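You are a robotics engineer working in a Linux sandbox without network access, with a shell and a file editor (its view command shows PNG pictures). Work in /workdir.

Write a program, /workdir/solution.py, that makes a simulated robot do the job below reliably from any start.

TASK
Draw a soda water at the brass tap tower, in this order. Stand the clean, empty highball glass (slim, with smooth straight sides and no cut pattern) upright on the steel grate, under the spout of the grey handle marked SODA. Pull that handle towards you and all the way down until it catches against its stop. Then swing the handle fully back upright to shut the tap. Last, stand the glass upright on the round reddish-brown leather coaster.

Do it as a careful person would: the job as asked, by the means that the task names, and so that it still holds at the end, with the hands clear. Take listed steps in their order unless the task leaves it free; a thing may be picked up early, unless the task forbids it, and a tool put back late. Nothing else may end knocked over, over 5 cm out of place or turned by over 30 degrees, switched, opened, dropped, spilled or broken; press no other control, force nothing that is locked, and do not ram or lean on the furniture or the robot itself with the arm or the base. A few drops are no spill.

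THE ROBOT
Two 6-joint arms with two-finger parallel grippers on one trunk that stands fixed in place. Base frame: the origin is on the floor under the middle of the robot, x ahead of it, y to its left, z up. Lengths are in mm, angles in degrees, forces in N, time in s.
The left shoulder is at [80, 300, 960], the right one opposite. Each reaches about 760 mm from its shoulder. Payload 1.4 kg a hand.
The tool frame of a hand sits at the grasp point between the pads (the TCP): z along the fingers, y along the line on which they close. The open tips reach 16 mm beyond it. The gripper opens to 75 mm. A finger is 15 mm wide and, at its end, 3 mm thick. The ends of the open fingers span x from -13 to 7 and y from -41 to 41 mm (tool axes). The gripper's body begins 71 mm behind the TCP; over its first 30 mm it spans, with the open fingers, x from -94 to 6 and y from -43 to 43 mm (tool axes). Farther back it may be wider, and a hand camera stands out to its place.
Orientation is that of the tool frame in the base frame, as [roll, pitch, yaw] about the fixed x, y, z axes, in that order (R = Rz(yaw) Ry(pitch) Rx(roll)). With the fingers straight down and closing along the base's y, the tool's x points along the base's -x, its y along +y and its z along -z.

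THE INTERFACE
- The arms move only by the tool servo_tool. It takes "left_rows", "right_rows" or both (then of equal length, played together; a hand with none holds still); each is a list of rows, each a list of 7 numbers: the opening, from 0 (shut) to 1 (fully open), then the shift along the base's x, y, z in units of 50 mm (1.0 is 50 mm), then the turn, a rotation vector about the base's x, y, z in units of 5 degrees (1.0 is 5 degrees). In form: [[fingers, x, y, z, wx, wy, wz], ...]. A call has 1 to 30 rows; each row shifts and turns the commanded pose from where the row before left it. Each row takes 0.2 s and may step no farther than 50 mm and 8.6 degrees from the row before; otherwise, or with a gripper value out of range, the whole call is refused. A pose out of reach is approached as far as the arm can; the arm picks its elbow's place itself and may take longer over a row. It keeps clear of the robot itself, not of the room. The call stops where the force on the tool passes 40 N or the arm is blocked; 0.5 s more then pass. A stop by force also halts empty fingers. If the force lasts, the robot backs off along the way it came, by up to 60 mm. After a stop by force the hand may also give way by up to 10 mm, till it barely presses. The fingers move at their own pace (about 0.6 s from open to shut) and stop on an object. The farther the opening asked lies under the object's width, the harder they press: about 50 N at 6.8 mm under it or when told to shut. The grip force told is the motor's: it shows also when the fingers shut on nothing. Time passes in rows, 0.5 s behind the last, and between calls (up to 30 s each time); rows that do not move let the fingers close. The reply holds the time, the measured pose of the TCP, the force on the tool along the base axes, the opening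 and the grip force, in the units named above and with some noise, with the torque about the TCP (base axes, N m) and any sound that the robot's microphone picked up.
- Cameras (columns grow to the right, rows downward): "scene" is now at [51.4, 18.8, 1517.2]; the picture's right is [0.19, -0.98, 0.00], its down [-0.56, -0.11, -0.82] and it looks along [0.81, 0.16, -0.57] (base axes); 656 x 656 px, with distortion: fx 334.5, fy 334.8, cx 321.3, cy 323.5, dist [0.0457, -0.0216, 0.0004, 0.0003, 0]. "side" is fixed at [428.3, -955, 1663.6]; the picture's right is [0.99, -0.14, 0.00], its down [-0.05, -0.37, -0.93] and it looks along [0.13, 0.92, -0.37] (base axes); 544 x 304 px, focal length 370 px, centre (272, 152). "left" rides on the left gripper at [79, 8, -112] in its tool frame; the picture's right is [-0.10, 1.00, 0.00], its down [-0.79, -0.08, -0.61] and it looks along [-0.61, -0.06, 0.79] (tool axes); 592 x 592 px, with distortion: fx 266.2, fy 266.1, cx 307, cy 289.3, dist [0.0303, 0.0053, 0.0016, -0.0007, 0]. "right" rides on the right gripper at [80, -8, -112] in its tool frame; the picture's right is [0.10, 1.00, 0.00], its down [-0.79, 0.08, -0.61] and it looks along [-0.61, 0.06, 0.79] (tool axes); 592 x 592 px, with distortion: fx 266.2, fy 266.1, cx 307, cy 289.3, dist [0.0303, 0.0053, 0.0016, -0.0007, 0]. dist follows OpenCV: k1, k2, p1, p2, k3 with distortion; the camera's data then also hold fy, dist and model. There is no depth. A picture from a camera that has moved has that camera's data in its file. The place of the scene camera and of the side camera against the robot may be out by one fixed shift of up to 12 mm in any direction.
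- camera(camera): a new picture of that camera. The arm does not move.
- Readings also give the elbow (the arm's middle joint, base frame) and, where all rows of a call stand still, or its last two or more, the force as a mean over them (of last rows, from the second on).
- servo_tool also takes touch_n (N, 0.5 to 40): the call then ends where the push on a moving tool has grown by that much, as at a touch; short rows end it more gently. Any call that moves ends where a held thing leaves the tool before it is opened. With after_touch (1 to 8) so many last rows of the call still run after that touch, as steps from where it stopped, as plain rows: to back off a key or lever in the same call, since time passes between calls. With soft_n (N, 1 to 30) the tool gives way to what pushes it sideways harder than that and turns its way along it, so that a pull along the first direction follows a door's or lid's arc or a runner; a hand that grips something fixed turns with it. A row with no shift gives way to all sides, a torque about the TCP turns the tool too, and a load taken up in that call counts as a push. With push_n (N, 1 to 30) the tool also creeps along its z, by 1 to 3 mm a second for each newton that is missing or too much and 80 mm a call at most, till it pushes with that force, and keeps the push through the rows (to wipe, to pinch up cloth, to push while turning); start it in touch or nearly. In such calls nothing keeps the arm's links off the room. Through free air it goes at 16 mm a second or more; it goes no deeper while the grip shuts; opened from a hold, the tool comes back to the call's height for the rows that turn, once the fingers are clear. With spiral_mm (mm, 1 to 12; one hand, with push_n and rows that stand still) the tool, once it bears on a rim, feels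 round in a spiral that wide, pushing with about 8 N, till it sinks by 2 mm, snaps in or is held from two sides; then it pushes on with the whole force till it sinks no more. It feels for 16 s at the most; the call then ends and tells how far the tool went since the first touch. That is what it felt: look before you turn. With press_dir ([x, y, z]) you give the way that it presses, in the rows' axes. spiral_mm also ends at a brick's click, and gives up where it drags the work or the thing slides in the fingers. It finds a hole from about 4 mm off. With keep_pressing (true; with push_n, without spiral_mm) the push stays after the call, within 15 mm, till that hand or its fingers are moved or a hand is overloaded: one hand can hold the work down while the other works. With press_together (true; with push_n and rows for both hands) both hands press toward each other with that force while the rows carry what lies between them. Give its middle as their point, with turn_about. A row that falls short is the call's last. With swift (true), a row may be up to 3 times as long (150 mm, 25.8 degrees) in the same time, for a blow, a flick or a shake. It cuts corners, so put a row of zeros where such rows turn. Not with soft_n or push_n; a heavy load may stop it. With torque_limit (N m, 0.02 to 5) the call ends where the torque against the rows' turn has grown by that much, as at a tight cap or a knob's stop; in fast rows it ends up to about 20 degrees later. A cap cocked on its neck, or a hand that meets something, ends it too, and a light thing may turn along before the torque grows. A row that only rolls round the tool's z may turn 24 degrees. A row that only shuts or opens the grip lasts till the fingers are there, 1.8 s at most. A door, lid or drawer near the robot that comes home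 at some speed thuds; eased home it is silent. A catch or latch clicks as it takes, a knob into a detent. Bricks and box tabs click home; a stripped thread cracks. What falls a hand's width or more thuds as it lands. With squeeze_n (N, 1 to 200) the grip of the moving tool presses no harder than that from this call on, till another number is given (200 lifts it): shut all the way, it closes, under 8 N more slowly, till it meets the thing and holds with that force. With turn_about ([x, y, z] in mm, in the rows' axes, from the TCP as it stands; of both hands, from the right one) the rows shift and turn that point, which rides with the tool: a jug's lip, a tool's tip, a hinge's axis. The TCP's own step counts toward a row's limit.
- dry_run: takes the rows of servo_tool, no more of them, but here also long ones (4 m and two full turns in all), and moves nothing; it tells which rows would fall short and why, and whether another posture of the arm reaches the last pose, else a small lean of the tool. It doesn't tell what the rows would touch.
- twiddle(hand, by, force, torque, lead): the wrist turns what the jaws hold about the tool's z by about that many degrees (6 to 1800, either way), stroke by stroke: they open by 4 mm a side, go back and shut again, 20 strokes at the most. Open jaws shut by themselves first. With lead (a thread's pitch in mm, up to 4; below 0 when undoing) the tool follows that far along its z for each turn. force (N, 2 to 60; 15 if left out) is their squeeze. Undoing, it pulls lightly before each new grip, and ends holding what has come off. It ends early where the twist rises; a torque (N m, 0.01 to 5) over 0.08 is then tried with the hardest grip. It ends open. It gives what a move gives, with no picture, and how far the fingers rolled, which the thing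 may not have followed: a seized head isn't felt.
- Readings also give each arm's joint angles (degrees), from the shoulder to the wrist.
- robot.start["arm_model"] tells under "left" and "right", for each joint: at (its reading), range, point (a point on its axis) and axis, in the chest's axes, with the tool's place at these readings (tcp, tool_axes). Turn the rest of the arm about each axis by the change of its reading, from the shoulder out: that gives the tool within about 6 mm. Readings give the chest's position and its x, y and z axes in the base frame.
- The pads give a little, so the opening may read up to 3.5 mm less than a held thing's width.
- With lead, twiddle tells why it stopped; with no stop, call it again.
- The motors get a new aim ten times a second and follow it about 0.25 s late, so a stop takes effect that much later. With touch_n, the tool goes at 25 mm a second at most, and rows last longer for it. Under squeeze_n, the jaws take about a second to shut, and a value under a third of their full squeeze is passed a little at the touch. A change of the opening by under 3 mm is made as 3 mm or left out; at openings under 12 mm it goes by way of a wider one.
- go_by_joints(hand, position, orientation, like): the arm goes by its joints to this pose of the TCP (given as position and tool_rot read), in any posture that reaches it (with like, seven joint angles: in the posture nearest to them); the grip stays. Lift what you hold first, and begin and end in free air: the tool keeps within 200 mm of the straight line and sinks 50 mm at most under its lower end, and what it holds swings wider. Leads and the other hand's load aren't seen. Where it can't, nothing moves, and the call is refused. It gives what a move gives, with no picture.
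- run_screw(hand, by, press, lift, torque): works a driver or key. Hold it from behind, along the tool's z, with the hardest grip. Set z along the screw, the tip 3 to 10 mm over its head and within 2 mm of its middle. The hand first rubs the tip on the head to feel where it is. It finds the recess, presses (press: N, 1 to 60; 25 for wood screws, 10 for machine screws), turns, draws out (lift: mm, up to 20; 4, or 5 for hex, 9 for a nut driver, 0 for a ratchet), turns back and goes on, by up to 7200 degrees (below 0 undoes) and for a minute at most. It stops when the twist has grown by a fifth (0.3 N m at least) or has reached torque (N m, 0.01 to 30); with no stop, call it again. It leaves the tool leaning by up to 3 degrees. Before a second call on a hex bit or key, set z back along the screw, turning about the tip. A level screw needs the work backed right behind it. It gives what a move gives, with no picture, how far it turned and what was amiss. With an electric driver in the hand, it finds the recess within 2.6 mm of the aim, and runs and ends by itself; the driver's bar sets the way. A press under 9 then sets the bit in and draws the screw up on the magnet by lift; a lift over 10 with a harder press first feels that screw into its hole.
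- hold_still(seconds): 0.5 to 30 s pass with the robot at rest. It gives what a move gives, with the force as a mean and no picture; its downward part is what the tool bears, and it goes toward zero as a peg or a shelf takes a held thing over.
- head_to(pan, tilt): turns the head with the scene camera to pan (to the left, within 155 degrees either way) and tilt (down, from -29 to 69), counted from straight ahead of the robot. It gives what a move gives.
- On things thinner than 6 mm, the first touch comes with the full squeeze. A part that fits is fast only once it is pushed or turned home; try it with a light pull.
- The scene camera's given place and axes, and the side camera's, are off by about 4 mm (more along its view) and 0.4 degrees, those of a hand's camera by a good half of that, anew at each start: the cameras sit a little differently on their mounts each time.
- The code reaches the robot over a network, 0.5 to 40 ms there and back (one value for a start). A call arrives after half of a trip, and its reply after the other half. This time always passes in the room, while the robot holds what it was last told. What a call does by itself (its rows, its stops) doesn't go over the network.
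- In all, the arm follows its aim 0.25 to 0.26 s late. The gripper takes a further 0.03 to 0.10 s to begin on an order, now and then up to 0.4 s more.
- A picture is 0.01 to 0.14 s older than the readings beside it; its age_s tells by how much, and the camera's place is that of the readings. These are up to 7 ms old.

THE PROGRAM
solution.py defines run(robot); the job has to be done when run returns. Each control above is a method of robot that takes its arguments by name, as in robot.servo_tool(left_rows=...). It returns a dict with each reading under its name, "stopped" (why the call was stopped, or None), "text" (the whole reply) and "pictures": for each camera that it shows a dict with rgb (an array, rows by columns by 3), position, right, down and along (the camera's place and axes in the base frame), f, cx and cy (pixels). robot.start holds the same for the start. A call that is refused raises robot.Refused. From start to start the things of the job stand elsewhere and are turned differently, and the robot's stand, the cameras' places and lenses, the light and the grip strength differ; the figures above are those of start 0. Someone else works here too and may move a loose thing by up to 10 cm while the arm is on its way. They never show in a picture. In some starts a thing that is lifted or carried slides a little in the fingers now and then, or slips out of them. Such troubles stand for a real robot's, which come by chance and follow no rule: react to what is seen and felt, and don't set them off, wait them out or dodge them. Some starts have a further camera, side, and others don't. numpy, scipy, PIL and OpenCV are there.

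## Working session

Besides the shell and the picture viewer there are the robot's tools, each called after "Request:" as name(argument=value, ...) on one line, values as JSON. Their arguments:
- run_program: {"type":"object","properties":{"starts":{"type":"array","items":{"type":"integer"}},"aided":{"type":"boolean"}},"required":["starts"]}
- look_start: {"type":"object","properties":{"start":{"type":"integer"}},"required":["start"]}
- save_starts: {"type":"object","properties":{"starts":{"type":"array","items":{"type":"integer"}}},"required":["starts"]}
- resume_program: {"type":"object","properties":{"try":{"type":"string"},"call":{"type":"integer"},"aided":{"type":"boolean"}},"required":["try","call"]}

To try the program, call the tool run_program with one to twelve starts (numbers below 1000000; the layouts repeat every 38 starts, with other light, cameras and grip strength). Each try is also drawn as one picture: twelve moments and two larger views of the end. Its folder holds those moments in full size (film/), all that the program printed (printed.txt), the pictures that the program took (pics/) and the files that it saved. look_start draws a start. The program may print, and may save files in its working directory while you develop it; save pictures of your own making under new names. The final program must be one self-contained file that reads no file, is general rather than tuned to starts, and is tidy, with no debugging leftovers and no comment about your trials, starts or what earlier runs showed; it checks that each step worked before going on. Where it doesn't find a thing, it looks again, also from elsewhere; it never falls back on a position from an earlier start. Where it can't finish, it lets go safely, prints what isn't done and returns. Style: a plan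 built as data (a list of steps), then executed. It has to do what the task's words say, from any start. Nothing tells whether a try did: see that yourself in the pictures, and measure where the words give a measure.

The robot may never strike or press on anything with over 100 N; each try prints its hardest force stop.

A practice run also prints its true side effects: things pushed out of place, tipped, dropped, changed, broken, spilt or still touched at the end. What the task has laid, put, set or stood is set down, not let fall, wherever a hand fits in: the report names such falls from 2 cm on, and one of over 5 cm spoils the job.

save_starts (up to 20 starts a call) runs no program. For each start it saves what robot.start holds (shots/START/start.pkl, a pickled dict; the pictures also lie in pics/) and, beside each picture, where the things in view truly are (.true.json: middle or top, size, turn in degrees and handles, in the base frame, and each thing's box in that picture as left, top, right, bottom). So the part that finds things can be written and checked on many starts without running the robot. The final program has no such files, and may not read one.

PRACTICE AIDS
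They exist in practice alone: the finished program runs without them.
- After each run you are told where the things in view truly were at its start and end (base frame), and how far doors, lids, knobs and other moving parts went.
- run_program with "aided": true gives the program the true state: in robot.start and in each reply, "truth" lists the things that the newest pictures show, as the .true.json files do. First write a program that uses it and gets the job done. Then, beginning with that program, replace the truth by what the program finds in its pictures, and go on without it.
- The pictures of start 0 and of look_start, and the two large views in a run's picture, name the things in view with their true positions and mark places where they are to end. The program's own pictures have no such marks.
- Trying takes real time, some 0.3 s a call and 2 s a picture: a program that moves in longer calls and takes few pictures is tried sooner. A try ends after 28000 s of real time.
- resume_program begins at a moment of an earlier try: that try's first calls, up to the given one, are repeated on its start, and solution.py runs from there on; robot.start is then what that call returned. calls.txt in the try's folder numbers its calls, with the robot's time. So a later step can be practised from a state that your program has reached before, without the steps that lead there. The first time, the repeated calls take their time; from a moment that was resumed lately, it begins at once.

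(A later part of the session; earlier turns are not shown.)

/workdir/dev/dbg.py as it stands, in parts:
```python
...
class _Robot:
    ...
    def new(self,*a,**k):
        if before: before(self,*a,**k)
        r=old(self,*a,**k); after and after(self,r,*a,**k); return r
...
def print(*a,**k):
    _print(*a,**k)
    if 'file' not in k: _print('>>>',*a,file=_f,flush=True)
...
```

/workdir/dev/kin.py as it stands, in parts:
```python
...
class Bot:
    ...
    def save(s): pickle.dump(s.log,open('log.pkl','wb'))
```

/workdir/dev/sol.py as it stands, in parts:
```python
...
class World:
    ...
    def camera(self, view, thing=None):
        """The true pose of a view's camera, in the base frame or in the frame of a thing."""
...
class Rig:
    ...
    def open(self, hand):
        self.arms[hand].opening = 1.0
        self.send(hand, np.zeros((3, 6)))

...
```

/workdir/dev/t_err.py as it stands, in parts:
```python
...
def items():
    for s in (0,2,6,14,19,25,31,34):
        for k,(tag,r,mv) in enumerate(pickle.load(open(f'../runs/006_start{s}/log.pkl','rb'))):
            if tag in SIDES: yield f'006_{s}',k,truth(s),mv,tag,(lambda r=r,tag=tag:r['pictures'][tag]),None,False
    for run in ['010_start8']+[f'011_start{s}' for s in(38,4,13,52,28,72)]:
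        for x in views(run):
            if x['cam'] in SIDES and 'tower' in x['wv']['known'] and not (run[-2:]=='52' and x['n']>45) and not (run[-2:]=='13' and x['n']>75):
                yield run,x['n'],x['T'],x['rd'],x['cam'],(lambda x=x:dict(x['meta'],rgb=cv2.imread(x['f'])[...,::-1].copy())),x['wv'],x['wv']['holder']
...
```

```bash
cd /workdir; cat dev/src/1_geometry.py dev/src/2_robot.py dev/src/3_things.py dev/src/4_pictures.py; cat dev/dbg.py dev/build.sh
```

```text
"""Draws a soda water: glass under the spout, tap open, tap shut, glass on the coaster.

The outlines of the tower, the glass and the coaster are matched to the edges in the
pictures. One Kalman filter keeps their places together with the errors of the cameras
and of the arms' readings, and every move is made in those corrected terms.

Lengths are in mm, angles in degrees, forces in N and times in s.
"""
import copy
import itertools
from collections import namedtuple

import cv2
import numpy as np
from scipy.ndimage import map_coordinates
from scipy.spatial.transform import Rotation

# ---------------------------------------------------------------------------- geometry

X, Y, Z = np.eye(3)


def length(vectors):
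    return np.linalg.norm(vectors, axis=-1)


def unit(vectors):
    return vectors / length(vectors)[..., None]


def turn(vector):
    return Rotation.from_rotvec(vector, degrees=True).as_matrix()


def bearing(vector):
    return np.degrees(np.arctan2(vector[1], vector[0]))


def grid(xs, ys, step):
    """Points of a level grid between the given limits."""
    return np.array([(x, y, 0.0) for x in np.arange(*xs, step) for y in np.arange(*ys, step)])


class Pose:
    """A place and a set of axes. Called on points, it takes them out of its own frame."""

    def __init__(self, at, axes=np.eye(3)):
        self.at, self.axes = np.array(at, float), axes

    def __call__(self, points):
        return points @ self.axes.T + self.at

    def __matmul__(self, other):
        return Pose(self(other.at), self.axes @ other.axes)

    def inverse(self):
        return Pose(-self.at @ self.axes, self.axes.T)

    def shifted(self, shift):
        return Pose(self.at + shift, self.axes)

    def moved(self, offset):
        """This pose after a shift and a turn, given as six numbers."""
        return Pose(self.at + offset[:3], turn(offset[3:]) @ self.axes)

    def offset_to(self, other):
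        turned = Rotation.from_matrix(other.axes @ self.axes.T).as_rotvec(degrees=True)
        return np.r_[other.at - self.at, turned]


ORIGIN = Pose((0, 0, 0))


def outside(excess):
    """Signed distance from a solid, given how far a point exceeds each of its extents."""
    return length(np.maximum(excess, 0)) + np.minimum(excess.max(-1), 0)


class Rod:
    def __init__(self, start, end, radius):
        self.ends, self.radius = np.array([start, end], float), radius
        self.axis = unit(self.ends[1] - self.ends[0])
        self.half = length(self.ends[1] - self.ends[0]) / 2

    def corners(self):
        across = unit(np.cross(self.axis, X if abs(self.axis[0]) < 0.9 else Y))
        angles = np.radians(np.arange(0, 360, 10))[:, None]
        ring = np.cos(angles) * across + np.sin(angles) * np.cross(self.axis, across)
        return np.vstack([end + self.radius * ring for end in self.ends])

    def distance(self, points):
        offset = points - self.ends.mean(0)
        along = offset @ self.axis
        radial = length(offset - along[..., None] * self.axis)
        return outside(np.stack([radial - self.radius, np.abs(along) - self.half], -1))


class Block:
    def __init__(self, centre, half, rounding=0.0):
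        self.centre, self.rounding = np.array(centre, float), rounding
        self.core = np.array(half, float) - rounding

    def corners(self):
        signs = np.array(list(itertools.product((-1, 1), repeat=3)))
        bulge = unit(signs[1:] + 1.0) * self.rounding
        return self.centre + (signs[:, None] * (self.core + bulge)).reshape(-1, 3)

    def distance(self, points):
        return outside(np.abs(points - self.centre) - self.core) - self.rounding


# ---------------------------------------------------------------------------- the arms' build

SIDES = {"left": 1, "right": -1}
SHOULDER_OFFSET, UPPER_ARM, FOREARM, FOREARM_BEND, WRIST_LINK = 20.0, 264.05, 252.24, 13.76, 74.05
WRIST_TO_TCP = np.array([44.1, 0.0, 166.2])
LEVEL_HAND = np.array([[0.0, 0, 1], [0, 1, 0], [-1, 0, 0]])
JOINT_LIMITS = np.array([(-100, 100), (-80, 110), (24, 165), (-80, 80), (10, 170), (-100, 100)])
JOINT_PLAY = np.array([0.17, 0.3, 0.3, 0.3, 0.22, 0.27])
JOINT_STIFFNESS = np.array([80.0, 80.0, 80.0, 11.0, 10.0, 10.0])  # N m per radian
UNREAD_SAG = 0.1  # the links bend by this share of the joints' sag, which the readings do not show

# Balls (x, y, z, radius) in the tool frame that cover a hand and its camera.
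HAND_BALLS = np.array(
    [(x, side * y, z, radius) for side in (-1, 1) for x, y, z, radius in
     [(-3, 38, 6, 11), (-14, 42, -25, 17), (-8, 48, -62, 20), (-40, 30, -84, 20), (-76, 30, -86, 19)]]
    + [(-76, 0, -86, 19), (-44, 0, -125, 36), (-44, 0, -166, 38), (-98, 0, -166, 35),
       (84, 0, -120, 22), (35, 0, -130, 15)], float)

# Edges of the open left hand in its tool frame, and the area that the hand covers in its own
# camera's picture (in focal lengths). The right hand is the mirror image.
FINGER_EDGES = np.array([
    [(-10.3, -38.0, 18.3), (-50.9, -37.4, -47.4)], [(0.5, -39.9, 16.0), (9.0, -39.3, -62.8)],
    [(8.5, -39.4, -63.5), (9.2, -57.6, -64.1)], [(11.2, -58.8, -62.5), (3.8, -49.3, -16.9)],
    [(-10.6, 38.5, 13.6), (-39.8, 38.7, -34.7)], [(4.3, 38.6, 5.7), (15.7, 38.5, -70.3)],
    [(7.3, 46.3, -16.8), (8.5, 58.6, -49.0)], [(10.0, 5.0, -66.7), (10.2, 25.6, -66.7)]])
OWN_HAND_AREA = np.array([
    (0.4, 1.18), (0.39, 0.97), (0.6, 0.75), (0.82, 0.41), (0.7, 0.23), (0.24, -0.15), (0.25, 0.05),
    (0.32, 0.34), (0, 0.36), (0, 0.49), (-0.26, 0.5), (-0.25, 0.02), (-0.28, -0.11), (-0.7, 0.26),
    (-0.76, 0.39), (-0.49, 0.79), (-0.35, 0.96), (-0.34, 1.18)])


def heading(yaw, pitch, roll=0.0):
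    """Tool axes of a hand that points along yaw, with its fingers dipped by pitch."""
    return Rotation.from_euler("xyz", [roll, pitch, yaw], degrees=True).as_matrix() @ LEVEL_HAND


def arm_root(hand):
    return np.array([60.0, 300.0 * SIDES[hand], 960.0])


def arm_chain(hand, joints):
    """Shoulder, elbow, forearm's end and wrist."""
    outward = turn(-SIDES[hand] * joints[0] * Z) @ X
    slopes = np.radians([90, joints[1], sum(joints[1:3]) - FOREARM_BEND, sum(joints[1:4])])[:, None]
    links = np.array([[SHOULDER_OFFSET], [UPPER_ARM], [FOREARM], [WRIST_LINK]])
    return arm_root(hand) + np.cumsum(links * (np.sin(slopes) * outward + np.cos(slopes) * Z), 0)


def tool_of(hand, joints):
    sign = -SIDES[hand]
    angles = [sign * joints[0], sum(joints[1:4]) - 90, sign * (90 - joints[4])]
    axes = Rotation.from_euler("ZYZ", angles, degrees=True).as_matrix()
    axes = axes @ turn(sign * joints[5] * X) @ LEVEL_HAND
    return Pose(arm_chain(hand, joints)[-1] + axes @ WRIST_TO_TCP, axes)


def joints_of(hand, tool):
    """The joint angles for a tool pose; the arm is straight where it lies out of reach."""
    sign = -SIDES[hand]
    wrist = tool(-WRIST_TO_TCP) - arm_root(hand)
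    swing = bearing(wrist)
    in_arm_plane = Rotation.from_matrix(turn(-swing * Z) @ tool.axes @ LEVEL_HAND.T)
    pitch, yaw, roll = in_arm_plane.as_euler("YZX", degrees=True)
    out = length(wrist[:2]) - SHOULDER_OFFSET - WRIST_LINK * np.cos(np.radians(pitch))
    up = wrist[2] + WRIST_LINK * np.sin(np.radians(pitch))
    cosine = (out ** 2 + up ** 2 - UPPER_ARM ** 2 - FOREARM ** 2) / (2 * UPPER_ARM * FOREARM)
    flex = np.arccos(np.clip(cosine, -1, 1))
    shoulder = bearing((up, out)) - bearing((UPPER_ARM + FOREARM * np.cos(flex), FOREARM * np.sin(flex)))
    elbow = np.degrees(flex) + FOREARM_BEND
    return np.array([sign * swing, shoulder, elbow, pitch + 90 - shoulder - elbow, 90 - sign * yaw, sign * roll])


def within_limits(joints):
    return bool(np.all((joints > JOINT_LIMITS[:, 0]) & (joints < JOINT_LIMITS[:, 1])))


def sag(hand, joints, load):
    """How far each joint has to be led to bear a weight at the TCP."""
    height = tool_of(hand, joints).at[2]
    rises = np.array([tool_of(hand, joints + step).at[2] - height for step in np.eye(6)])
    return np.degrees(load * np.degrees(rises) / 1000 / JOINT_STIFFNESS)


def arm_balls(hand, joints, tool):
    """Centres and radii of balls that cover an arm and its hand."""
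    shoulder, elbow, cuff, _ = arm_chain(hand, joints)
    links = np.vstack([np.linspace(shoulder, elbow, 7)[1:], np.linspace(elbow, cuff, 7)[1:]])
    return np.vstack([links, tool(HAND_BALLS[:, :3])]), np.r_[np.full(len(links), 42.0), HAND_BALLS[:, 3]]


# ---------------------------------------------------------------------------- the things' shapes

COUNTER_HEIGHT = 950.0

# The tower's frame lies on the counter, under the pivot of its right-hand tap.
TAP_OFFSETS = (0.0, 130.0, 260.0)
PIVOT_HEIGHT, SPOUT_REACH, TAP_TRAVEL, GRATE_HEIGHT = 292.0, 70.0, 40.0, 12.0
HANDLE_WIDTH = 32.0
TRAY = Block((-74, 130, GRATE_HEIGHT - 100), (86, 220, 100))
TOWER = [Block((-73, 130, 12), (84, 218.8, 0.2)),  # the tray's rim
         Rod((90, -59.5, 278.5), (90, 319.5, 278.5), 32),  # crossbar
         Rod((90, 130, 0), (90, 130, 278.5), 30),  # column
         Rod((90, 130, 4), (90, 130, 7), 49)]  # flange
SPOUTS = [rod for y in TAP_OFFSETS for rod in
          (Rod((60, y, 279), (-38, y, 279), 8), Rod((-36, y, 279), (-69, y, 223), 8))]
COUNTER = Block((140, 0, -200), (400, 1500, 200))
CROWDED_END = Block((150, -810, 130), (280, 310, 130))
SURROUNDINGS = SPOUTS + [TRAY, COUNTER, CROWDED_END]

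GLASS_HEIGHT, BASE_HEIGHT, FOOT_RADIUS, RIM_RADIUS = 145.0, 12.2, 30.6, 32.7
GLASS = Rod((0, 0, 0), (0, 0, GLASS_HEIGHT), RIM_RADIUS)
COASTER_HEIGHT, COASTER_RADIUS = 4.0, 46.3
COASTER = Rod((0, 0, 0), (0, 0, COASTER_HEIGHT), COASTER_RADIUS)

Outline = namedtuple("Outline", "points tangents parts")


def handle_on(pivot):
    return Block(pivot + 82 * Z, (11, HANDLE_WIDTH / 2, 55), 5.3)


def silhouette(solid, eye):
    """Evenly spaced points and tangents round a convex solid, as seen from the eye."""
    corners = solid.corners()
    rays = unit(corners - eye)
    ahead = unit(rays.mean(0))
    across = unit(np.cross(ahead, Z))
    flat = rays @ np.array([across, np.cross(ahead, across)]).T / np.maximum(rays @ ahead, 0.01)[:, None]
    loop = corners[cv2.convexHull(np.float32(flat * 1000), returnPoints=False).ravel()]
    steps = np.roll(loop, -1, 0) - loop
    run = np.r_[0, np.cumsum(length(steps))]
    spacing = length(loop.mean(0) - eye) / 55
    marks = np.arange(spacing / 2, run[-1], spacing)
    index = np.searchsorted(run, marks) - 1
    return loop[index] + unit(steps[index]) * (marks - run[index])[:, None], unit(steps[index])


def solids_outline(solids, eye):
    """The silhouettes of some solids, as far as they do not hide one another."""
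    pieces = []
    for solid in solids:
        points, tangents = silhouette(solid, eye)
        sight = points[:, None] + unit(eye - points)[:, None] * np.arange(0, 240, 8)[:, None]
        free = np.ones(len(points), bool)
        for other in solids:
            if other is not solid:
                free &= other.distance(sight).min(1) > 1
        pieces.append((points[free], tangents[free], np.zeros(free.sum(), int)))
    return Outline(*map(np.concatenate, zip(*pieces)))


def round_outline(eye, radius, strokes):
    """The outline of an upright round thing, for one eye or for many at once.

    A stroke gives (angles, radii, heights): angle 0 faces the eye, 1 and 3 are the two
    grazing sides. With a single angle it is a side line, with several an arc.
    """
    facing = np.arctan2(eye[..., 1:2], eye[..., :1])
    pinch = np.arcsin(np.minimum(radius / length(eye[..., :2]), 1))[..., None]
    points, tangents, parts = [], [], []
    for number, (quarters, radii, heights) in enumerate(strokes):
        is_arc = np.ndim(quarters) > 0
        angles, radii, heights = np.broadcast_arrays(quarters * np.pi / 2, radii, heights)
        angles = (facing + angles - pinch * np.sin(angles))[..., None]
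        spokes = np.cos(angles) * X + np.sin(angles) * Y
        points.append(spokes * radii[:, None] + heights[:, None] * Z)
        tangents.append(np.cross(Z, spokes) if is_arc else np.broadcast_to(Z, spokes.shape))
        parts.append(np.full(len(radii), number))
    return Outline(np.concatenate(points, -2), np.concatenate(tangents, -2), np.concatenate(parts))


def glass_outline(eye):
    half, heights = np.linspace(-0.92, 0.92, 18), np.linspace(6, GLASS_HEIGHT - 4, 30)
    radii = np.interp(heights, (0, GLASS_HEIGHT), (FOOT_RADIUS, RIM_RADIUS))
    rims = [(half + back, RIM_RADIUS - 0.6, GLASS_HEIGHT) for back in (0, 2)]
    sides = [(side, radii, heights) for side in (1, 3)]
    base = [(half, FOOT_RADIUS - 1.3, 0.3)]
    if eye[..., 2].max() < 110:  # from low down, the top of the thick base shows as well
        base.append((half, FOOT_RADIUS, BASE_HEIGHT))
    return round_outline(eye, radii.mean(), rims + sides + base)


def coaster_outline(eye):
    quarter = np.linspace(0.05, 0.95, 11)
    arcs = [(quarter + start, COASTER_RADIUS, height) for start, height in enumerate((1.5, 3.2, 3.2, 1.5))]
    return round_outline(eye, COASTER_RADIUS, arcs)


def fingers_outline(hand):
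    starts, ends = (FINGER_EDGES * (1, SIDES[hand], 1)).transpose(1, 0, 2)
    points = np.linspace(starts, ends, 18)[1:-1].reshape(-1, 3)
    return Outline(points, np.resize(unit(ends - starts), points.shape), np.zeros(len(points), int))


# ---------------------------------------------------------------------------- pictures

DIRECTIONS = 12


def edge_maps(rgb):
    """For each direction, how much an edge or a line stands out from its surroundings (0 to 1)."""
    image = np.log(rgb.astype(np.float32) + 30)
    rows, columns = np.mgrid[-5:6, -5:6]
    energy = []
    for angle in np.arange(DIRECTIONS) * np.pi / DIRECTIONS:
        along = (columns * np.cos(angle) + rows * np.sin(angle)) / 2.2
        across = rows * np.cos(angle) - columns * np.sin(angle)
        bell = np.exp(-(along ** 2 + across ** 2) / 2)
        kernels = across * bell, (across ** 2 - np.average(across ** 2, weights=bell)) * bell
        power = sum(cv2.filter2D(image, -1, kernel / np.linalg.norm(kernel)) ** 2 for kernel in kernels)
        energy.append(np.sqrt(cv2.transform(power, np.ones((1, 3)))))
    energy = np.array(energy)
    around = cv2.GaussianBlur(energy.mean(0), (0, 0), 2.5)
    return np.maximum(energy - around, 0) / (energy + around + np.median(around))


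def direction_index(angles):
    return np.rint(angles * DIRECTIONS / np.pi).astype(int) % DIRECTIONS


def nearest_cell(image, pixels):
    cells = np.clip(np.rint(pixels).astype(int), 0, np.array(image.shape[:-3:-1]) - 1)
    return cells[..., 1], cells[..., 0]


class View:
    """A picture with its camera, its edges and the area that the robot leaves free."""

    def __init__(self, name, picture):
        self.name, self.rgb = name, picture["rgb"]
        axes = np.array([picture["right"], picture["down"], picture["along"]], float).T
        self.pose = Pose(picture["position"], Rotation.from_matrix(axes).as_matrix())
        self.focal = np.array([picture["f"], picture.get("fy", picture["f"])])
        self.centre = np.array([picture["cx"], picture["cy"]]) - 0.5
        self.distortion = picture.get("dist", np.zeros(5))
        self.edges = edge_maps(self.rgb)
        self.widened = {0: self.edges}
        self.free = np.pad(np.ones(np.subtract(self.rgb.shape[:2], 8), np.uint8), 4)

    def wide_edges(self, reach):
        """The edge maps, made tolerant of a miss by so many pixels."""
        if reach not in self.widened:
            size = (2 * reach + 1,) * 2
            self.widened[reach] = np.array([cv2.blur(cv2.dilate(m, np.ones(size)), size) for m in self.edges])
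        return self.widened[reach]

    def to_pixels(self, flat):
        x, y = np.moveaxis(np.clip(flat, -1.5, 1.5), -1, 0)
        k1, k2, p1, p2, k3 = self.distortion
        r2 = x * x + y * y
        gain = 1 + r2 * (k1 + r2 * (k2 + r2 * k3))
        bent = [x * gain + 2 * p1 * x * y + p2 * (r2 + 2 * x * x),
                y * gain + 2 * p2 * x * y + p1 * (r2 + 2 * y * y)]
        return np.stack(bent, -1) * self.focal + self.centre

    def project(self, camera, points):
        local = camera.inverse()(points)
        return self.to_pixels(local[..., :2] / np.maximum(local[..., 2:], 1e-3))

    def trace(self, camera, outline):
        """Where an outline's points fall in the picture, and which way it runs there."""
        pixels = self.project(camera, outline.points)
        step = self.project(camera, outline.points + outline.tangents) - pixels
        return pixels, np.arctan2(step[..., 1], step[..., 0])

    def shows(self, pixels):
        return self.free[nearest_cell(self.free, pixels)] > 0

    def visible_part(self, camera, outline):
        shown = self.shows(self.project(camera, outline.points))
        return Outline(*(column[shown] for column in outline))

    def without(self, areas):
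        """The same view with some polygons counted as hidden."""
        view = copy.copy(self)
        view.free = self.free.copy()
        for area in areas:
            cv2.fillPoly(view.free, [np.int32(area)], 0)
            cv2.polylines(view.free, [np.int32(area)], True, 0, 9)
        return view

    def rate(self, camera, outline, reach=0):
        """How well all parts of an outline lie on edges, and the share of it that is in sight."""
        pixels, angles = self.trace(camera, outline)
        shown = self.shows(pixels)
        strength = self.wide_edges(reach)[(direction_index(angles), *nearest_cell(self.free, pixels))]
        members = np.eye(outline.parts.max() + 1)[outline.parts]
        counts = shown @ members + 1e-6
        logs = np.log((strength * shown) @ members / counts + 0.05)
        return np.exp(np.average(logs, -1, counts / members.sum(0))) - 0.05, shown.mean(-1)

    def slopes(self, camera, offset, outline):
        """An outline's trace, and how it moves in the picture with the camera's offset."""
        pixels, angles = self.trace(camera.moved(offset), outline)
        nudged = [self.project(camera.moved(offset + step), outline.points) for step in 0.05 * np.eye(6)]
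        motion = np.stack(nudged - pixels, -1) / 0.05
        normals = np.c_[-np.sin(angles), np.cos(angles)]
        return pixels, direction_index(angles), normals, motion, np.einsum("ni,nik->nk", normals, motion)

    def search(self, camera, outline, prior):
        """The camera offset that lays an outline on the edges, sought from coarse to fine."""
        rng = np.random.default_rng(0)
        zero, firmness = np.zeros(6), np.linalg.inv(prior)
        pixels, layers, _, motion, across = self.slopes(camera, zero, outline)
        doubt = np.sqrt(np.mean(np.sum(across @ prior * across, 1)))
        keep = 100 if doubt > 8 else 40
        guesses = rng.multivariate_normal(zero, prior, keep * keep)
        for reach in [r for r in (7, 4, 2, 1) if r <= max(doubt / 1.5, 1)]:
            jitter = np.linalg.inv(3 * firmness + 6 * across.T @ across / len(across) / reach ** 2)
            for _ in range(3):
                tried = pixels + (guesses @ motion.reshape(-1, 6).T).reshape(len(guesses), -1, 2)
                strength = self.wide_edges(reach)[(layers, *nearest_cell(self.free, tried))]
                merit = 2 * np.sum(strength ** 2, 1) - np.sum(guesses @ firmness * guesses, 1) / 2
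                best = guesses[np.argsort(-merit)[:keep]]
                children = np.repeat(best, 24, 0) + rng.multivariate_normal(zero, jitter, 24 * keep)
                guesses = np.vstack([best, children])
        return guesses[0]

    def polish(self, camera, outline, prior, offset):
        """Refines such an offset to a fraction of a pixel; also gives the information gained."""
        firmness, steps = np.linalg.inv(prior), np.arange(-5, 5.1, 0.5)
        for slack in (2.5, 1.8, 1.2, 1.0):
            pixels, layers, normals, _, across = self.slopes(camera, offset, outline)
            lines = pixels[:, None] + normals[:, None] * steps[:, None]
            places = np.broadcast_arrays(layers[:, None], lines[..., 1], lines[..., 0])
            profile = map_coordinates(self.edges, places, order=1)
            peak = np.argmax(profile * np.exp(-(steps / slack) ** 2 / 8), 1)
            mass = profile ** 3 * (np.abs(steps - steps[peak, None]) <= 1.5) + 1e-9
            miss = mass @ steps / mass.sum(1)
            weight = (profile[np.arange(len(peak)), peak] / (1 + (miss / slack) ** 2 / 2)) ** 2
            information = across.T * weight @ across
            pull = across.T @ (weight * miss) - firmness @ offset
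            offset = offset + np.linalg.solve(information + firmness, pull)
        return offset, information

    def tint(self, pixels):
        return np.log(self.rgb[nearest_cell(self.free, pixels)] + 10.0)

    def red_inside(self, camera, outline):
        """How surely a level outline is redder inside than outside (0 to 1)."""
        inward = 11 * np.cross(Z, outline.tangents)
        inner, outer = (self.project(camera, outline.points + step) for step in (inward, -inward))
        shown = self.shows(inner) & self.shows(outer)
        redder = (self.tint(inner) - self.tint(outer)) @ (1, -2, 1)
        return np.clip(np.average(redder, -1, shown + 1e-6) / 0.12, 0, 1)




# ======== dev logging ========
import pickle as _pk, time as _tm, traceback as _tb
np.set_printoptions(precision=1,suppress=True,linewidth=220)
_f=open('log.txt','w'); _S=dict(truth={},n=0,views=[],depth=0,rig=None)
def _L(*a): print(*a,file=_f,flush=True)
def _tr():
    g=_S['truth'].pop('highball glass',None); t=_S['truth'].pop('soda tap',None); c=_S['truth'].pop('coaster',None); o=''
    if g and (g['centre'],g['tilt'])!=_S.get('g'): o+=f" |G {g['centre'][:2]} z{g['foot_top_z'][0]} t{g['tilt']}"; _S['g']=(g['centre'],g['tilt'])
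    if c and c['centre']!=_S.get('c'): o+=f" |C {c['centre'][:2]}"; _S['c']=c['centre']
    if t and abs(t['now'])!=_S.get('t'): o+=f" |tap {t['now']} {t['pivot'][:2]}"; _S['t']=abs(t['now'])
    return o
class _Robot:
    def __init__(s,r): s.r=r; s.start=r.start; s.Refused=r.Refused
    def __getattr__(s,k):
        def call(**kw):
            r=getattr(s.r,k)(**kw); _S['n']+=1; T=r.pop('truth',None) or []
            for t in (T.get('things',[]) if isinstance(T,dict) else T): _S['truth'][t['name']]=t
            if k=='camera':
                c=kw['camera']; w=_S['rig'].world
                _S['views'].append((_S['n'],c,{a:b for a,b in r['pictures'][c].items() if a!='rgb'},{a:copy.deepcopy(b) for a,b in vars(w).items() if a!='read_tools'},{a:b for a,b in _S['rig'].reading.items() if a not in('pictures','text')},dict(_S['truth'])))
                _L(f"#{_S['n']} PIC {c}{_tr()}")
            else:
                x={a:b for a,b in r.items() if 'sound' in a or 'reach' in a or 'hear' in a}
                if x or r['stopped']: _L('   !!',r['stopped'],x)
            return r
        return call
def _wrap(cls,name,after,before=None):
    old=getattr(cls,name)
    def new(self,*a,**k):
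        if before: before(self,*a,**k)
        r=old(self,*a,**k); after and after(self,r,*a,**k); return r
    setattr(cls,name,new)
def _st(s,h): return f"F{np.array(s.reading[h+'_wrist_force']).round()} w{s.width(h)}"+(f" glass {s.world.frame('glass').at}" if s.world.holder else '')+(f" ang {s.handle_angle():.1f}" if s.tap_hand else '')
def _fol(s,r,h,P,load=None):
    e=tool_of(h,P[-1]).offset_to(s.world.read_tools[h]); _L(f"#{_S['n']} {s.reading['time_s']} {h[0]} n{len(P)} at {s.world.frame(h).at.round()} err {e[:3]} {length(e[3:]):.1f} q3 {s.world.joints[h][2]:.0f}",_st(s,h))
_wrap(Rig,'follow',_fol)
for _n in('close','relax','open'): _wrap(Rig,_n,lambda s,r,h,*a,_n=_n,**k:_L(f"#{_S['n']} {s.reading['time_s']} {h[0]} {_n} at {s.world.frame(h).at}",_st(s,h)))
def _val(w,t,v):
    if t in SIDES: return w[t+' mount']
    if t=='tower': return f"{w[t]} e {w[v.name] if v.name=='scene' else w.read_tools[v.name].offset_to(w.frame(v.name))}"
    if t=='glass' and w.holder: g=w.frame(t); return f"mid {g(72.5*Z)[:2]} z {g.at[2]:.1f} t {np.degrees(np.arccos(g.axes[2,2])):.1f} grip {w['grip']}"
    return w[t]
def _m(s,r,v,t,*a,**k):
    if not _S['depth']: _L(f"     {t} {r.rating:.2f} s{r.in_sight:.1f}",_val(r.world,t,v))
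    else: _S['sub'].append(f"{r.rating:.2f}"[1:])
_wrap(World,'match',_m)
def _b(s,*a,**k): _S['depth']+=1; _S['sub']=[]
def _t(s,r,v,t,*a,**k): _S['depth']-=1; _L(f"       try {t} {r.rating:.2f} s{r.in_sight:.1f}",r.world[t],*_S['sub'])
_wrap(World,'track',_t,_b)
_wrap(World,'find',lambda s,r,v,t:_L(f"     FIND {t} {r.rating:.2f}",r.world[t]))
for _n in('stand_glass_on','take_handle','open_tap','shut_tap','put_aside','let_go','rest_glass'): _wrap(Bartender,_n,None,lambda s,*a,_n=_n,**k:_L('==',_n,*a))
_wrap(Bartender,'pick_up',None,lambda s,st:_L('== pick',st.hand,tuple(st.grip),st.foot,round(st.yaw),round(st.cost,2)))
_wrap(Bartender,'carry',None,lambda s,l,p=None:_L('== carry',p,l.end.foot,round(l.end.yaw),round(l.cost,2)))
PLAN=[s._replace(action=getattr(Bartender,s.action.__name__)) for s in PLAN]
_wrap(Bartender,'__init__',lambda s,r,*a:_S.update(rig=s))
_run=run; _print=print
def print(*a,**k):
    _print(*a,**k)
    if 'file' not in k: _print('>>>',*a,file=_f,flush=True)
def run(robot):
    try: _run(_Robot(robot))
    finally: _pk.dump(_S['views'],open('views.pkl','wb')); _L('cpu',round(_tm.process_time()))
#!/bin/bash
# build.sh [dbg]
cd /workdir/dev; cat src/*.py > sol.py
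if [ "$1" = dbg ]; then cat sol.py dbg.py > ../solution.py; elif [ "$1" = final ]; then cp sol.py ../solution.py; fi
```

```bash
cd /workdir; ls runs/015_start116 runs/015_start116/film; grep -v "  try " runs/015_start116/log.txt | sed -n '/#10[0-9] /,$p' | cut -c1-230 | head -120; sed -n 118,140p runs/015_start116/calls.txt | cut -c1-260
```

```text
runs/015_start116:
calls.txt
film
film.png
log.txt
pics
printed.txt
solution.py
views.pkl

runs/015_start116/film:
00_0s.png
01_12s.png
02_41s.png
03_57s.png
04_75s.png
05_96s.png
06_116s.png
07_137s.png
08_165s.png
09_186s.png
10_210s.png
11_235s.png
#100 PIC right
     glass 0.29 s1.0 [557.4 175.6 962. ]
     tower 0.37 s0.5 [628.  174.8   0.5] e [-8.   3.9  0.9  1.7  1.1 -0.4]
#101 143.6 r n1 at [ 517.  134. 1068.] err [ 2.3 -1.3  1.8] 0.7 q3 79 F[-1. -2.  3.] w75.1
#102 144.3 r n1 at [ 513.  137. 1066.] err [-0.9  1.4 -0. ] 0.3 q3 79 F[-4. -5. -1.] w75.1
#103 146.3 r n7 at [ 561.  179. 1064.] err [-0.5 -1.8 -1.6] 0.7 q3 47 F[-9. -7. -3.] w75.1
#104 PIC right
     glass 0.26 s0.7 [557.8 173.8 962.1]
     tower 0.36 s0.2 [628.  174.8   0.5] e [-9.8  5.9  0.3  1.7  1.1 -0.1]
#105 147.5 r n1 at [ 562.  181. 1066.] err [-0.7  0.9  0.4] 0.2 q3 47 F[-4. -3.  1.] w75.1
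#106 149.0 r close at [ 562.6  180.6 1066.1] F[-2. -2. -0.] w63.2
#107 150.4 r n4 at [ 561.  179. 1080.] err [-0.8 -1.4  3.3] 0.6 q3 42 F[-6. -3. -6.] w63.2 glass [554.8 173.1 976.4]
== carry coaster [ 595.2 -138.   954.1] 17 1.9
#108 PIC right |G [559.0, 170.0] z978.0 t0
     tower 0.30 s0.1 [628.  174.8   0.5] e [-10.6   6.5  -3.7   1.5   1.6   0.1]
     glass 0.28 s0.6 mid [555.5 173.4] z 976.6 t 1.1 grip [ 12.8   0.2   8.9   0.7 104.6]
     glass 0.27 s0.5 mid [554.7 172.8] z 974.0 t 1.0 grip [ 12.7  -0.2   9.8   0.8 107.2]
#109 PIC scene
     tower 0.35 s0.8 [628.  174.8   0.5] e [-2.  -0.6  6.   0.1  0.3 -0.2]
     FIND coaster 0.17 [ 595.  -138.   950.1]
#110 153.9 r n1 at [ 564.  181. 1083.] err [-1.4  0.5  0.3] 0.2 q3 35 F[-10.  -8.  -9.] w63.2 glass [558.4 175.1 978. ]
#111 PIC right |G [561.0, 173.0] z981.0 t1
     tower 0.28 s0.1 [628.  174.8   0.5] e [-10.3   6.2  -4.1   1.7   1.5   0.2]
     glass 0.27 s0.6 mid [557.5 175.3] z 979.1 t 0.6 grip [ 12.    0.1   9.    0.8 104.3]
     glass 0.29 s0.5 mid [557.2 175. ] z 975.7 t 0.7 grip [ 13.    0.   10.    0.9 107.6]
#112 155.6 r n3 at [ 571.  160. 1069.] err [  1.8   2.2 -16.4] 1.6 q3 44 F[ 5.  5. -4.] w63.2 glass [562.2 150.6 961.8]
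#113 PIC right |G [568.0, 150.0] z964.0 t3
     tower 0.31 s0.2 [628.  174.8   0.5] e [-10.    6.5  -3.    1.5   1.5   0.3]
     glass 0.25 s0.6 mid [565.4 153.3] z 964.4 t 1.3 grip [ 13.5   0.    8.1   0.9 105.6]
     glass 0.24 s0.6 mid [565.3 153.3] z 964.9 t 1.4 grip [ 13.5   0.    8.2   0.9 105.1]
#114 157.2 r n3 at [ 571.  134. 1085.] err [0.8 1.  1.8] 0.3 q3 52 F[ 0.  1. -5.] w63.2 glass [565.2 127.9 979.2]
#115 PIC right |G [568.0, 124.0] z980.0 t2
     tower 0.26 s0.2 [628.  174.8   0.5] e [-9.2  7.2 -3.   1.6  1.4  0.3]
     glass 0.24 s0.6 mid [566.4 128.3] z 979.4 t 0.1 grip [ 13.7   0.1   7.9   0.9 105.6]
     glass 0.17 s0.6 mid [566.6 128.5] z 969.3 t 0.8 grip [ 14.5  -0.    8.3   1.  115.6]
#116 PIC scene
     tower 0.36 s0.9 [628.  174.8   0.5] e [-1.9 -0.5  6.1  0.1  0.3 -0.2]
     FIND coaster 0.11 [ 595.  -138.   950.1]
#117 160.8 r n3 at [ 574.  107. 1085.] err [ 0.8 -0.8  1.7] 0.3 q3 61 F[ 9.  7. -0.] w63.2 glass [568.6 102.3 979.6]
#118 PIC right |G [570.0, 98.0] z980.0 t2
     tower 0.19 s0.2 [628.  174.8   0.5] e [-8.9  7.2 -2.6  1.6  1.3  0.3]
     glass 0.23 s0.6 mid [568.2 101.9] z 979.6 t 0.6 grip [ 14.2   0.1   8.6   1.  105.2]
     glass 0.15 s0.5 mid [568.4 102.1] z 970.2 t 1.4 grip [ 15.    0.1   9.1   1.  114.5]
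#119 162.4 r n3 at [ 577.   84. 1082.] err [ 0.4 -0.9 -0.8] 0.3 q3 66 F[ 9.  6. -1.] w63.2 glass [570.8  77.7 977.2]
#120 PIC right |G [573.0, 73.0] z977.0 t2
     tower 0.24 s0.2 [628.  174.8   0.5] e [-8.2  7.6 -2.7  1.7  1.3  0.1]
     glass 0.19 s0.5 mid [571.9  78.4] z 974.8 t 0.1 grip [ 14.3   0.1   7.9   1.  107.2]
     glass 0.14 s0.5 mid [571.8  78.4] z 967.7 t 0.9 grip [ 15.2   0.1   8.7   1.  114.1]
#121 164.1 r n3 at [ 580.   61. 1087.] err [0.6 1.4 2.1] 0.3 q3 70 F[ 8.  6. -2.] w63.2 glass [573.7  55.9 979.4]
#122 PIC right |G [574.0, 51.0] z983.0 t2
     tower 0.25 s0.3 [628.  174.8   0.5] e [-7.2  8.4 -3.5  1.8  1.3 -0.2]
     glass 0.23 s0.6 mid [572.6  55.6] z 982.4 t 2.3 grip [ 12.   -0.1   8.8   1.  104.3]
     glass 0.15 s0.5 mid [575.4  57.2] z 960.4 t 0.9 grip [ 15.1   0.2   7.6   1.1 125.8]
#123 PIC scene
     tower 0.35 s0.9 [628.  174.8   0.5] e [-1.9 -0.3  6.3  0.1  0.3 -0.2]
     FIND coaster 0.11 [ 595.  -138.   950.1]
   !! stopped in row 3 (right hand): the held thing left the tool; the commanded pose is now the measured one {}
>>> Trying again: the right arm stopped: stopped in row 3 (right hand): the held thing left the tool; the commanded pose is now the measured one.
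== put_aside right
== rest_glass right
#125 170.9 r relax at [ 588.    38.9 1104.7] F[-3. -2. -2.] w0.0 glass [ 585.8   37.1 1000.1]
#126 173.5 r relax at [ 597.2   44.3 1101.5] F[-7. -5.  2.] w0.0 glass [594.2  42.4 996.9]
#127 176.0 r relax at [ 607.3   50.7 1101.6] F[-6. -4.  1.] w0.0 glass [604.4  48.6 997. ]
#128 177.6 r open at [ 610.3   48.9 1105.9] F[-4. -3.  3.] w74.8
#129 180.7 r n13 at [ 490.  -18. 1062.] err [ -9.2  -1.7 -63.3] 10.1 q3 106 F[ 3.  1. -1.] w75.1
#130 185.7 r n22 at [ 308. -296. 1179.] err [-2.3 -0.6  0.4] 1.2 q3 98 F[-0.  3. -4.] w75.1
#131 PIC scene |G [472.0, 21.0] z940.0 t90
     tower 0.35 s0.9 [628.  174.8   0.5] e [-1.9 -0.2  6.4  0.1  0.3 -0.2]
#132 PIC left
     tower 0.36 s0.8 [628.  174.8   0.5] e [-7.   3.9  9.   0.2 -0.1  2.1]
#133 PIC right
     tower 0.29 s0.8 [628.  174.8   0.5] e [ 0.3  4.1  3.7  1.4 -0.5 -0.8]
     FIND glass 0.11 [725.3 251.6 950. ]
     FIND coaster 0.49 [ 595.  -137.9  950.1]
#135 194.5 l n8 at [ 269.  165. 1183.] err [ 4.   0.7 -0.1] 0.7 q3 98 F[ 0.  2. -1.] w75.1
#136 196.7 r n8 at [ 267. -158. 1176.] err [ 1.1  0.7 -2.2] 0.8 q3 99 F[ 2. -2.  1.] w75.1
#137 PIC scene
     tower 0.34 s0.8 [628.  174.8   0.5] e [-1.8 -0.2  6.4  0.   0.3 -0.2]
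#138 PIC left
     tower 0.34 s0.2 [628.  174.8   0.5] e [-3.8  1.   8.8 -0.2 -0.2  2. ]
#139 PIC right
     tower 0.32 s0.9 [628.  174.8   0.5] e [-1.6  4.   2.3  1.2  0.5 -1.1]
     FIND glass 0.14 [829.  288.5 950. ]
     FIND coaster 0.48 [ 594.5 -138.1  950.2]
#140 204.8 l n8 at [ 302.  304. 1183.] err [-1.5  1.5 -1.6] 0.6 q3 99 F[ 1. -2.  1.] w75.1
#141 206.9 r n8 at [ 311. -298. 1177.] err [ 0.8 -0.2 -0.7] 0.7 q3 99 F[ 0.  2. -0.] w75.1
#143 208.9 l n1 at [ 305.  296. 1183.] err [ 1.2 -1.3 -0.8] 0.6 q3 99 F[-2.  1. -6.] w75.1
#144 209.7 r n1 at [ 309. -292. 1181.] err [-1.2 -0.2  3.1] 0.5 q3 98 F[-1.  2. -1.] w75.1
#145 PIC scene
     tower 0.37 s0.8 [628.  174.8   0.5] e [-1.5 -0.1  6.6  0.   0.3 -0.2]
#146 PIC left
     tower 0.36 s0.8 [628.  174.8   0.5] e [-6.9  3.8  9.4  0.2 -0.1  2.4]
#147 PIC right
     tower 0.29 s0.8 [628.  174.8   0.5] e [ 0.7  2.3  3.4  1.4 -0.4 -0.9]
     FIND glass 0.12 [ 698.3 -324.6  950. ]
     FIND coaster 0.48 [ 594.6 -138.   950.2]
#148 216.1 l n1 at [ 302.  305. 1187.] err [-0.3  1.6  1.9] 0.7 q3 99 F[-0.  0. -0.] w75.1
#149 216.8 r n1 at [ 310. -299. 1179.] err [-0.1  0.1  0.4] 0.2 q3 98 F[1. 2. 4.] w75.1
#151 221.0 l n11 at [ 221.  112. 1181.] err [-2.6 -0.8 -2.8] 1.5 q3 98 F[-0.  2. -2.] w75.1
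#152 223.7 r n11 at [ 224. -111. 1173.] err [ 0.6 -0.7 -3.9] 0.3 q3 100 F[ 0. -3. -4.] w75.1
#153 PIC scene
     tower 0.33 s0.8 [628.  174.8   0.5] e [-1.6  0.   6.7  0.   0.4 -0.2]
#154 PIC left
     tower 0.00 s0.0 [628.  174.8   0.5] e [-2.5 -0.   9.3  0.1 -0.2  2.3]
#155 PIC right
     tower 0.33 s0.8 [628.  174.8   0.5] e [-2.   2.4  2.1  0.9  0.8 -1. ]
     FIND glass 0.12 [793.2 268.2 950. ]
     FIND coaster 0.43 [ 594.5 -138.1  950.2]
#156 232.6 l n11 at [ 303.  304. 1189.] err [0.8 0.8 4.1] 1.7 q3 99 F[ 1. -1.  1.] w75.1
#157 235.4 r n11 at [ 313. -297. 1179.] err [2.4 1.4 0.4] 0.7 q3 98 F[-1.  0. -2.] w75.1
>>> Stopped: the glass is not in sight. Not done: stand the glass on the coaster.
== let_go
cpu 73
118 160.8 s camera
119 162.4 s servo_tool
120 162.4 s camera
121 164.1 s servo_tool
122 164.1 s camera
123 164.6 s camera
124 168.4 s servo_tool
125 170.9 s servo_tool
126 173.5 s servo_tool
127 176.0 s servo_tool
128 177.6 s servo_tool
129 180.7 s servo_tool
130 185.7 s servo_tool
131 185.7 s camera
132 186.2 s camera
133 186.6 s camera
134 192.3 s head_to
135 194.5 s servo_tool
136 196.7 s servo_tool
137 196.7 s camera
138 197.1 s camera
139 197.5 s camera
140 204.8 s servo_tool
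```

```bash
cd /workdir; cp solution.py /tmp/sol_dbg_backup.py; cat > solution.py <<'EOF'
def run(robot):
    s=robot.start
    print({k:v for k,v in s.items() if k.startswith('right') or k in('stopped',)})
    for c in ('right','scene','left'):
        r=robot.camera(camera=c)
        T=r.get('truth') or []
        for t in (T.get('things',[]) if isinstance(T,dict) else T):
            if t['name']=='highball glass': print(c,t)
    r=robot.hold_still(seconds=1)
    print({k:v for k,v in r.items() if k.startswith('right') or k in('stopped',)})
EOF
```

```text
(no output)
```

Request:
resume_program(try="015_start116", call=124, aided=true)

```text
start 116: the program ran to its end; ended at 170 s after 4 calls; force stops 0; side effects: none; picture: runs/016_start116/film.png
truly, at the start (base frame, mm): highball glass middle [511.0, -19.0, 1023.0], turned 174.0 degrees; soda tap stand top [560.0, 170.0, 962.0], turned -90.0 degrees; soda tap middle [630.0, 170.0, 1324.0], turned to 0.0 degrees (shut 0.0, open 40.0); coaster middle [592.0, -142.0, 952.0], turned 147.0 degrees; glass washer power switch middle [395.0, -500.0, 854.0], turned to 36.0 degrees (shut 0.0, open 36.0); napkin bundle middle [568.0, -587.0, 1040.0], turned 70.0 degrees; soda bottle middle [220.0, 620.0, 900.0], turned 90.0 degrees; water glass middle [600.0, -599.0, 1003.0], turned 90.0 degrees; rinser star middle [510.0, 630.0, 975.0], slid to -0.0 (shut 0.0, open 8.0); whisky bottle middle [540.0, -754.0, 1077.0], turned 78.0 degrees; tonic tap middle [630.0, 300.0, 1324.0], turned to 0.0 degrees (shut 0.0, open 40.0); glass washer wash key middle [404.0, -830.0, 855.0], slid to -0.0 (shut 0.0, open 3.0)
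truly, at the end (base frame, mm): highball glass middle [569.0, 45.0, 1023.0], turned -176.0 degrees; soda tap stand top [560.0, 170.0, 962.0], turned -90.0 degrees; soda tap middle [630.0, 170.0, 1324.0], turned to 0.0 degrees (shut 0.0, open 40.0); coaster middle [592.0, -142.0, 952.0], turned 147.0 degrees; tonic tap middle [630.0, 300.0, 1324.0], turned to 0.0 degrees (shut 0.0, open 40.0); pale ale tap middle [630.0, 430.0, 1324.0], turned to 0.0 degrees (shut 0.0, open 40.0); used shot glass middle [684.0, -344.0, 980.0], turned 127.0 degrees; rinser star middle [510.0, 630.0, 975.0], slid to -0.0 (shut 0.0, open 8.0); soda bottle middle [220.0, 620.0, 900.0], turned 90.0 degrees
truly, parts that move: soda tap turns from 0 (shut) to 40 (open) degrees: 0 at the start, 0 to 40 on the way, 0 at the end; glass washer power switch turns from 0 (shut) to 36 (open) degrees: 36 at the start, 36 to 36 on the way, 36 at the end; rinser star slides from 0 (shut) to 8 (open) mm: -0 at the start, -0 to -0 on the way, -0 at the end; tonic tap turns from 0 (shut) to 40 (open) degrees: 0 at the start, 0 to 0 on the way, 0 at the end; glass washer wash key slides from 0 (shut) to 3 (open) mm: -0 at the start, -0 to -0 on the way, -0 at the end; pale ale tap turns from 0 (shut) to 40 (open) degrees: 0 at the start, 0 to 0 on the way, 0 at the end
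{'stopped': 'stopped in row 3 (right hand): the held thing left the tool; the commanded pose is now the measured one', 'right_position': [591.1, 28.1, 1149.1], 'right_tool_rot': [-129.7, 87.1, -98.9], 'right_wrist_force': [-3.0, -2.5, -1.9], 'right_torque': [-0.01, 0.01, 0.07], 'right_grip_width': 24.9, 'right_finger_force': 0.1, 'right_joint angles': [32.3, 25.4, 0.0, 77.7, -11.3, 91.6, -2.2], 'right_elbow': [173.1, -228.9, 1198.1], "right joints allow a turn about the tool's z of": [120.0, -110.0]}
right {'name': 'highball glass', 'centre': [570.0, 47.0, 1023.0], 'size': [66.0, 63.0, 145.0], 'yaw': -177.0, 'tilt': 1, 'foot_top_z': [950.0, 1096.0]}
scene {'name': 'highball glass', 'centre': [571.0, 45.0, 1023.0], 'size': [66.0, 63.0, 145.0], 'yaw': -177.0, 'tilt': 1, 'foot_top_z': [950.0, 1096.0]}
left {'name': 'highball glass', 'centre': [569.0, 46.0, 1023.0], 'size': [66.0, 63.0, 145.0], 'yaw': -177.0, 'tilt': 1, 'foot_top_z': [950.0, 1096.0]}
{'stopped': None, 'right_position': [591.5, 27.5, 1149.6], 'right_tool_rot': [-129.4, 87.1, -98.5], 'right_wrist_force': [0.1, -0.2, 0.0], 'right_mean force': [-0.31, -0.09, -0.51], 'right_torque': [0.01, -0.01, -0.01], 'right_grip_width': 0.0, 'right_finger_force': 36.9, 'right_joint angles': [32.1, 25.4, 0.0, 77.7, -11.3, 91.3, -2.2], 'right_elbow': [173.1, -228.9, 1198.1]}
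```

```bash
cd /workdir; ls runs/016_start116/pics; python -c "
from PIL import Image
import glob
fs=sorted(glob.glob('runs/016_start116/pics/*.png'))[-3:]
ims=[Image.open(f).resize((560,560)) for f in fs]
m=Image.new('RGB',(1680,560))
for i,im in enumerate(ims): m.paste(im,(560*i,0))
m.save('/tmp/m.png'); print(fs)"
```

```text
148_right.json
148_right.png
149_scene.json
149_scene.png
150_left.json
150_left.png
['runs/016_start116/pics/148_right.png', 'runs/016_start116/pics/149_scene.png', 'runs/016_start116/pics/150_left.png']
```

View /tmp/m.png

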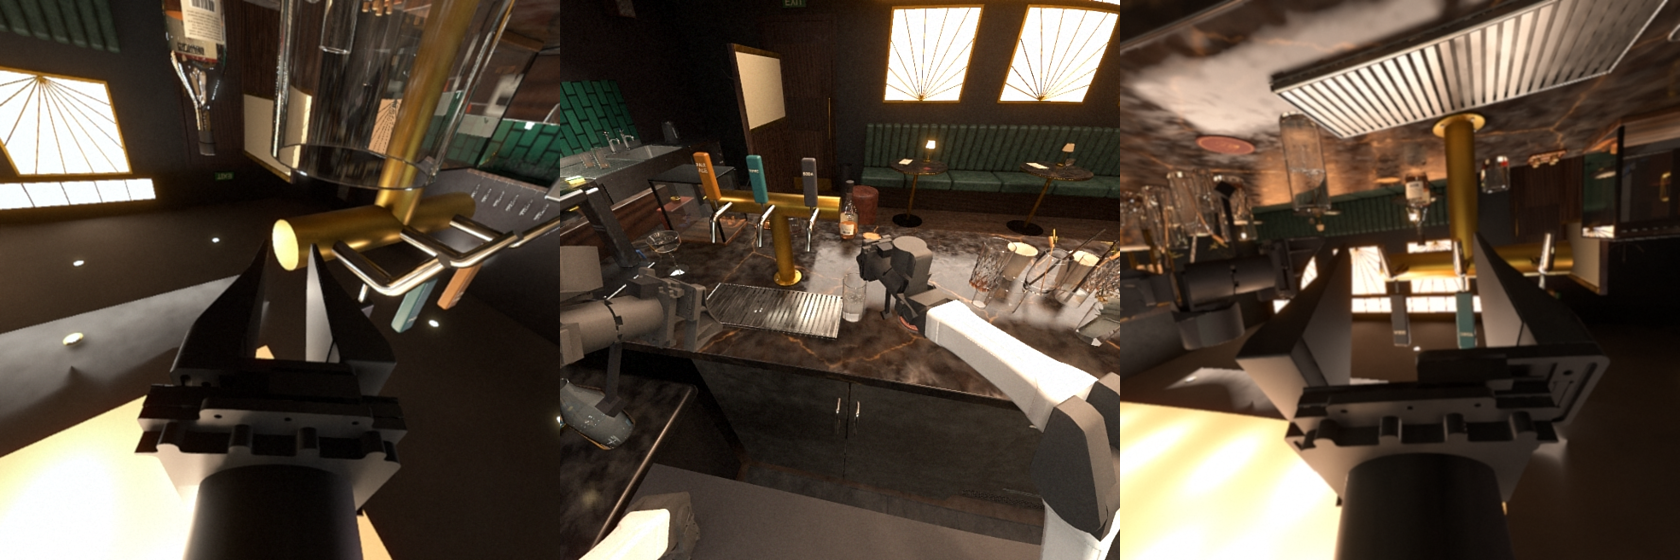

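```bash
cd /workdir; grep -h '!!' runs/01*/log.txt | cut -c1-330 | sort | uniq -c; grep -n -B6 -A14 '!!' runs/015_start105/log.txt | grep -v "  try " | cut -c1-220 | head -70
```

```text
      1    !! None {'left hand out of reach, approached as far as the arm can': 'row 1 (row 1: the arm is stretched; short by 8.0 mm and 2.0 degrees)'}
      1    !! stopped in row 3 (right hand): the held thing left the tool; the commanded pose is now the measured one {}
      1    !! stopped in row 5 (left hand): the force on the tool passed its limit at 50 N (the readings are from after the stop); the commanded pose is now the measured one {}
228-#97 144.5 l n1 at [ 552.  171. 1331.] err [ 2.4 -1.2  6.5] 1.3 q3 76 F[16. -4. 11.] w31.9 ang 42.5
229-#98 145.2 l n1 at [ 552.  171. 1332.] err [ 2.5 -1.1  6.4] 1.9 q3 77 F[20. -5. 10.] w31.6 ang 42.5
230-== shut_tap
231-#100 148.5 l n8 at [ 614.  174. 1352.] err [-24.6   1.5  -2.3] 4.2 q3 28 F[-3. -1.  2.] w31.9 ang 9.5
232-#101 149.8 l n3 at [ 634.  174. 1352.] err [-4.2  1.2 -2.5] 1.6 q3 18 F[-12.   1.   0.] w31.6 ang -0.8
233-#102 150.5 l n1 at [ 634.  173. 1352.] err [-5.3  0.9 -2.3] 1.6 q3 15 F[-13.   0.   2.] w31.6 ang -1.1
234:   !! None {'left hand out of reach, approached as far as the arm can': 'row 1 (row 1: the arm is stretched; short by 8.0 mm and 2.0 degrees)'}
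235-#104 152.5 l relax at [ 633.9  173.7 1352.5] F[-10.  -1.   5.] w31.9 ang -1.0
236-#105 154.7 l open at [ 634.7  172.3 1348.3] F[ 3. -0.  0.] w74.7 ang -1.6
237-#106 156.6 l n7 at [ 596.  172. 1330.] err [ 26.3  -0.3 -18.4] 1.2 q3 60 F[ 6. -2.  4.] w74.7
238-#107 PIC left
239-     tower 0.46 s0.2 [626.5 171.7   0.1] e [-4.4 -1.1 -3.7  0.4  0.2  1.9]
240-     handle 0.43 s1.0 [-1.1]
241-#108 PIC right
242-     tower 0.32 s0.5 [626.5 171.7   0.1] e [-7.6  6.5  5.3  2.1 -0.3 -1.1]
243-     handle 0.00 s0.0 [-1.1]
244-#109 PIC scene
245-     tower 0.34 s0.5 [626.5 171.7   0.1] e [3.3 0.5 2.1 0.2 0.2 0. ]
246-     handle 0.00 s0.0 [-1.1]
247-#110 161.3 l n13 at [ 468.  170. 1353.] err [-0.8  1.8  4.3] 0.7 q3 82 F[ 3. -1.  2.] w74.7
248-#111 167.0 l n26 at [ 300.  302. 1175.] err [-3.1 -1.1 -1.2] 0.6 q3 99 F[ 0. -0. -1.] w74.7
```

```bash
cd /workdir; cat > solution.py <<'EOF'
def run(robot):
    def show(tag,r): print(tag,r['right_position'],r['right_joint angles'],r['right_wrist_force'],r['stopped'],[ (k,v) for k,v in r.items() if 'reach' in k])
    show('start',robot.start)
    r=robot.servo_tool(right_rows=[[0,0.12,0.11,0.02,0,0,0]]*6)
    show('out',r); print(r['text'][:300], '...', r['text'][-400:])
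    show('still',robot.hold_still(seconds=1))
    show('zero',robot.servo_tool(right_rows=[[0,0,0,0,0,0,0]]*5))
    show('back',robot.servo_tool(right_rows=[[0,-0.12,-0.11,0,0,0,0]]*3))
EOF
```

```text
(no output)
```

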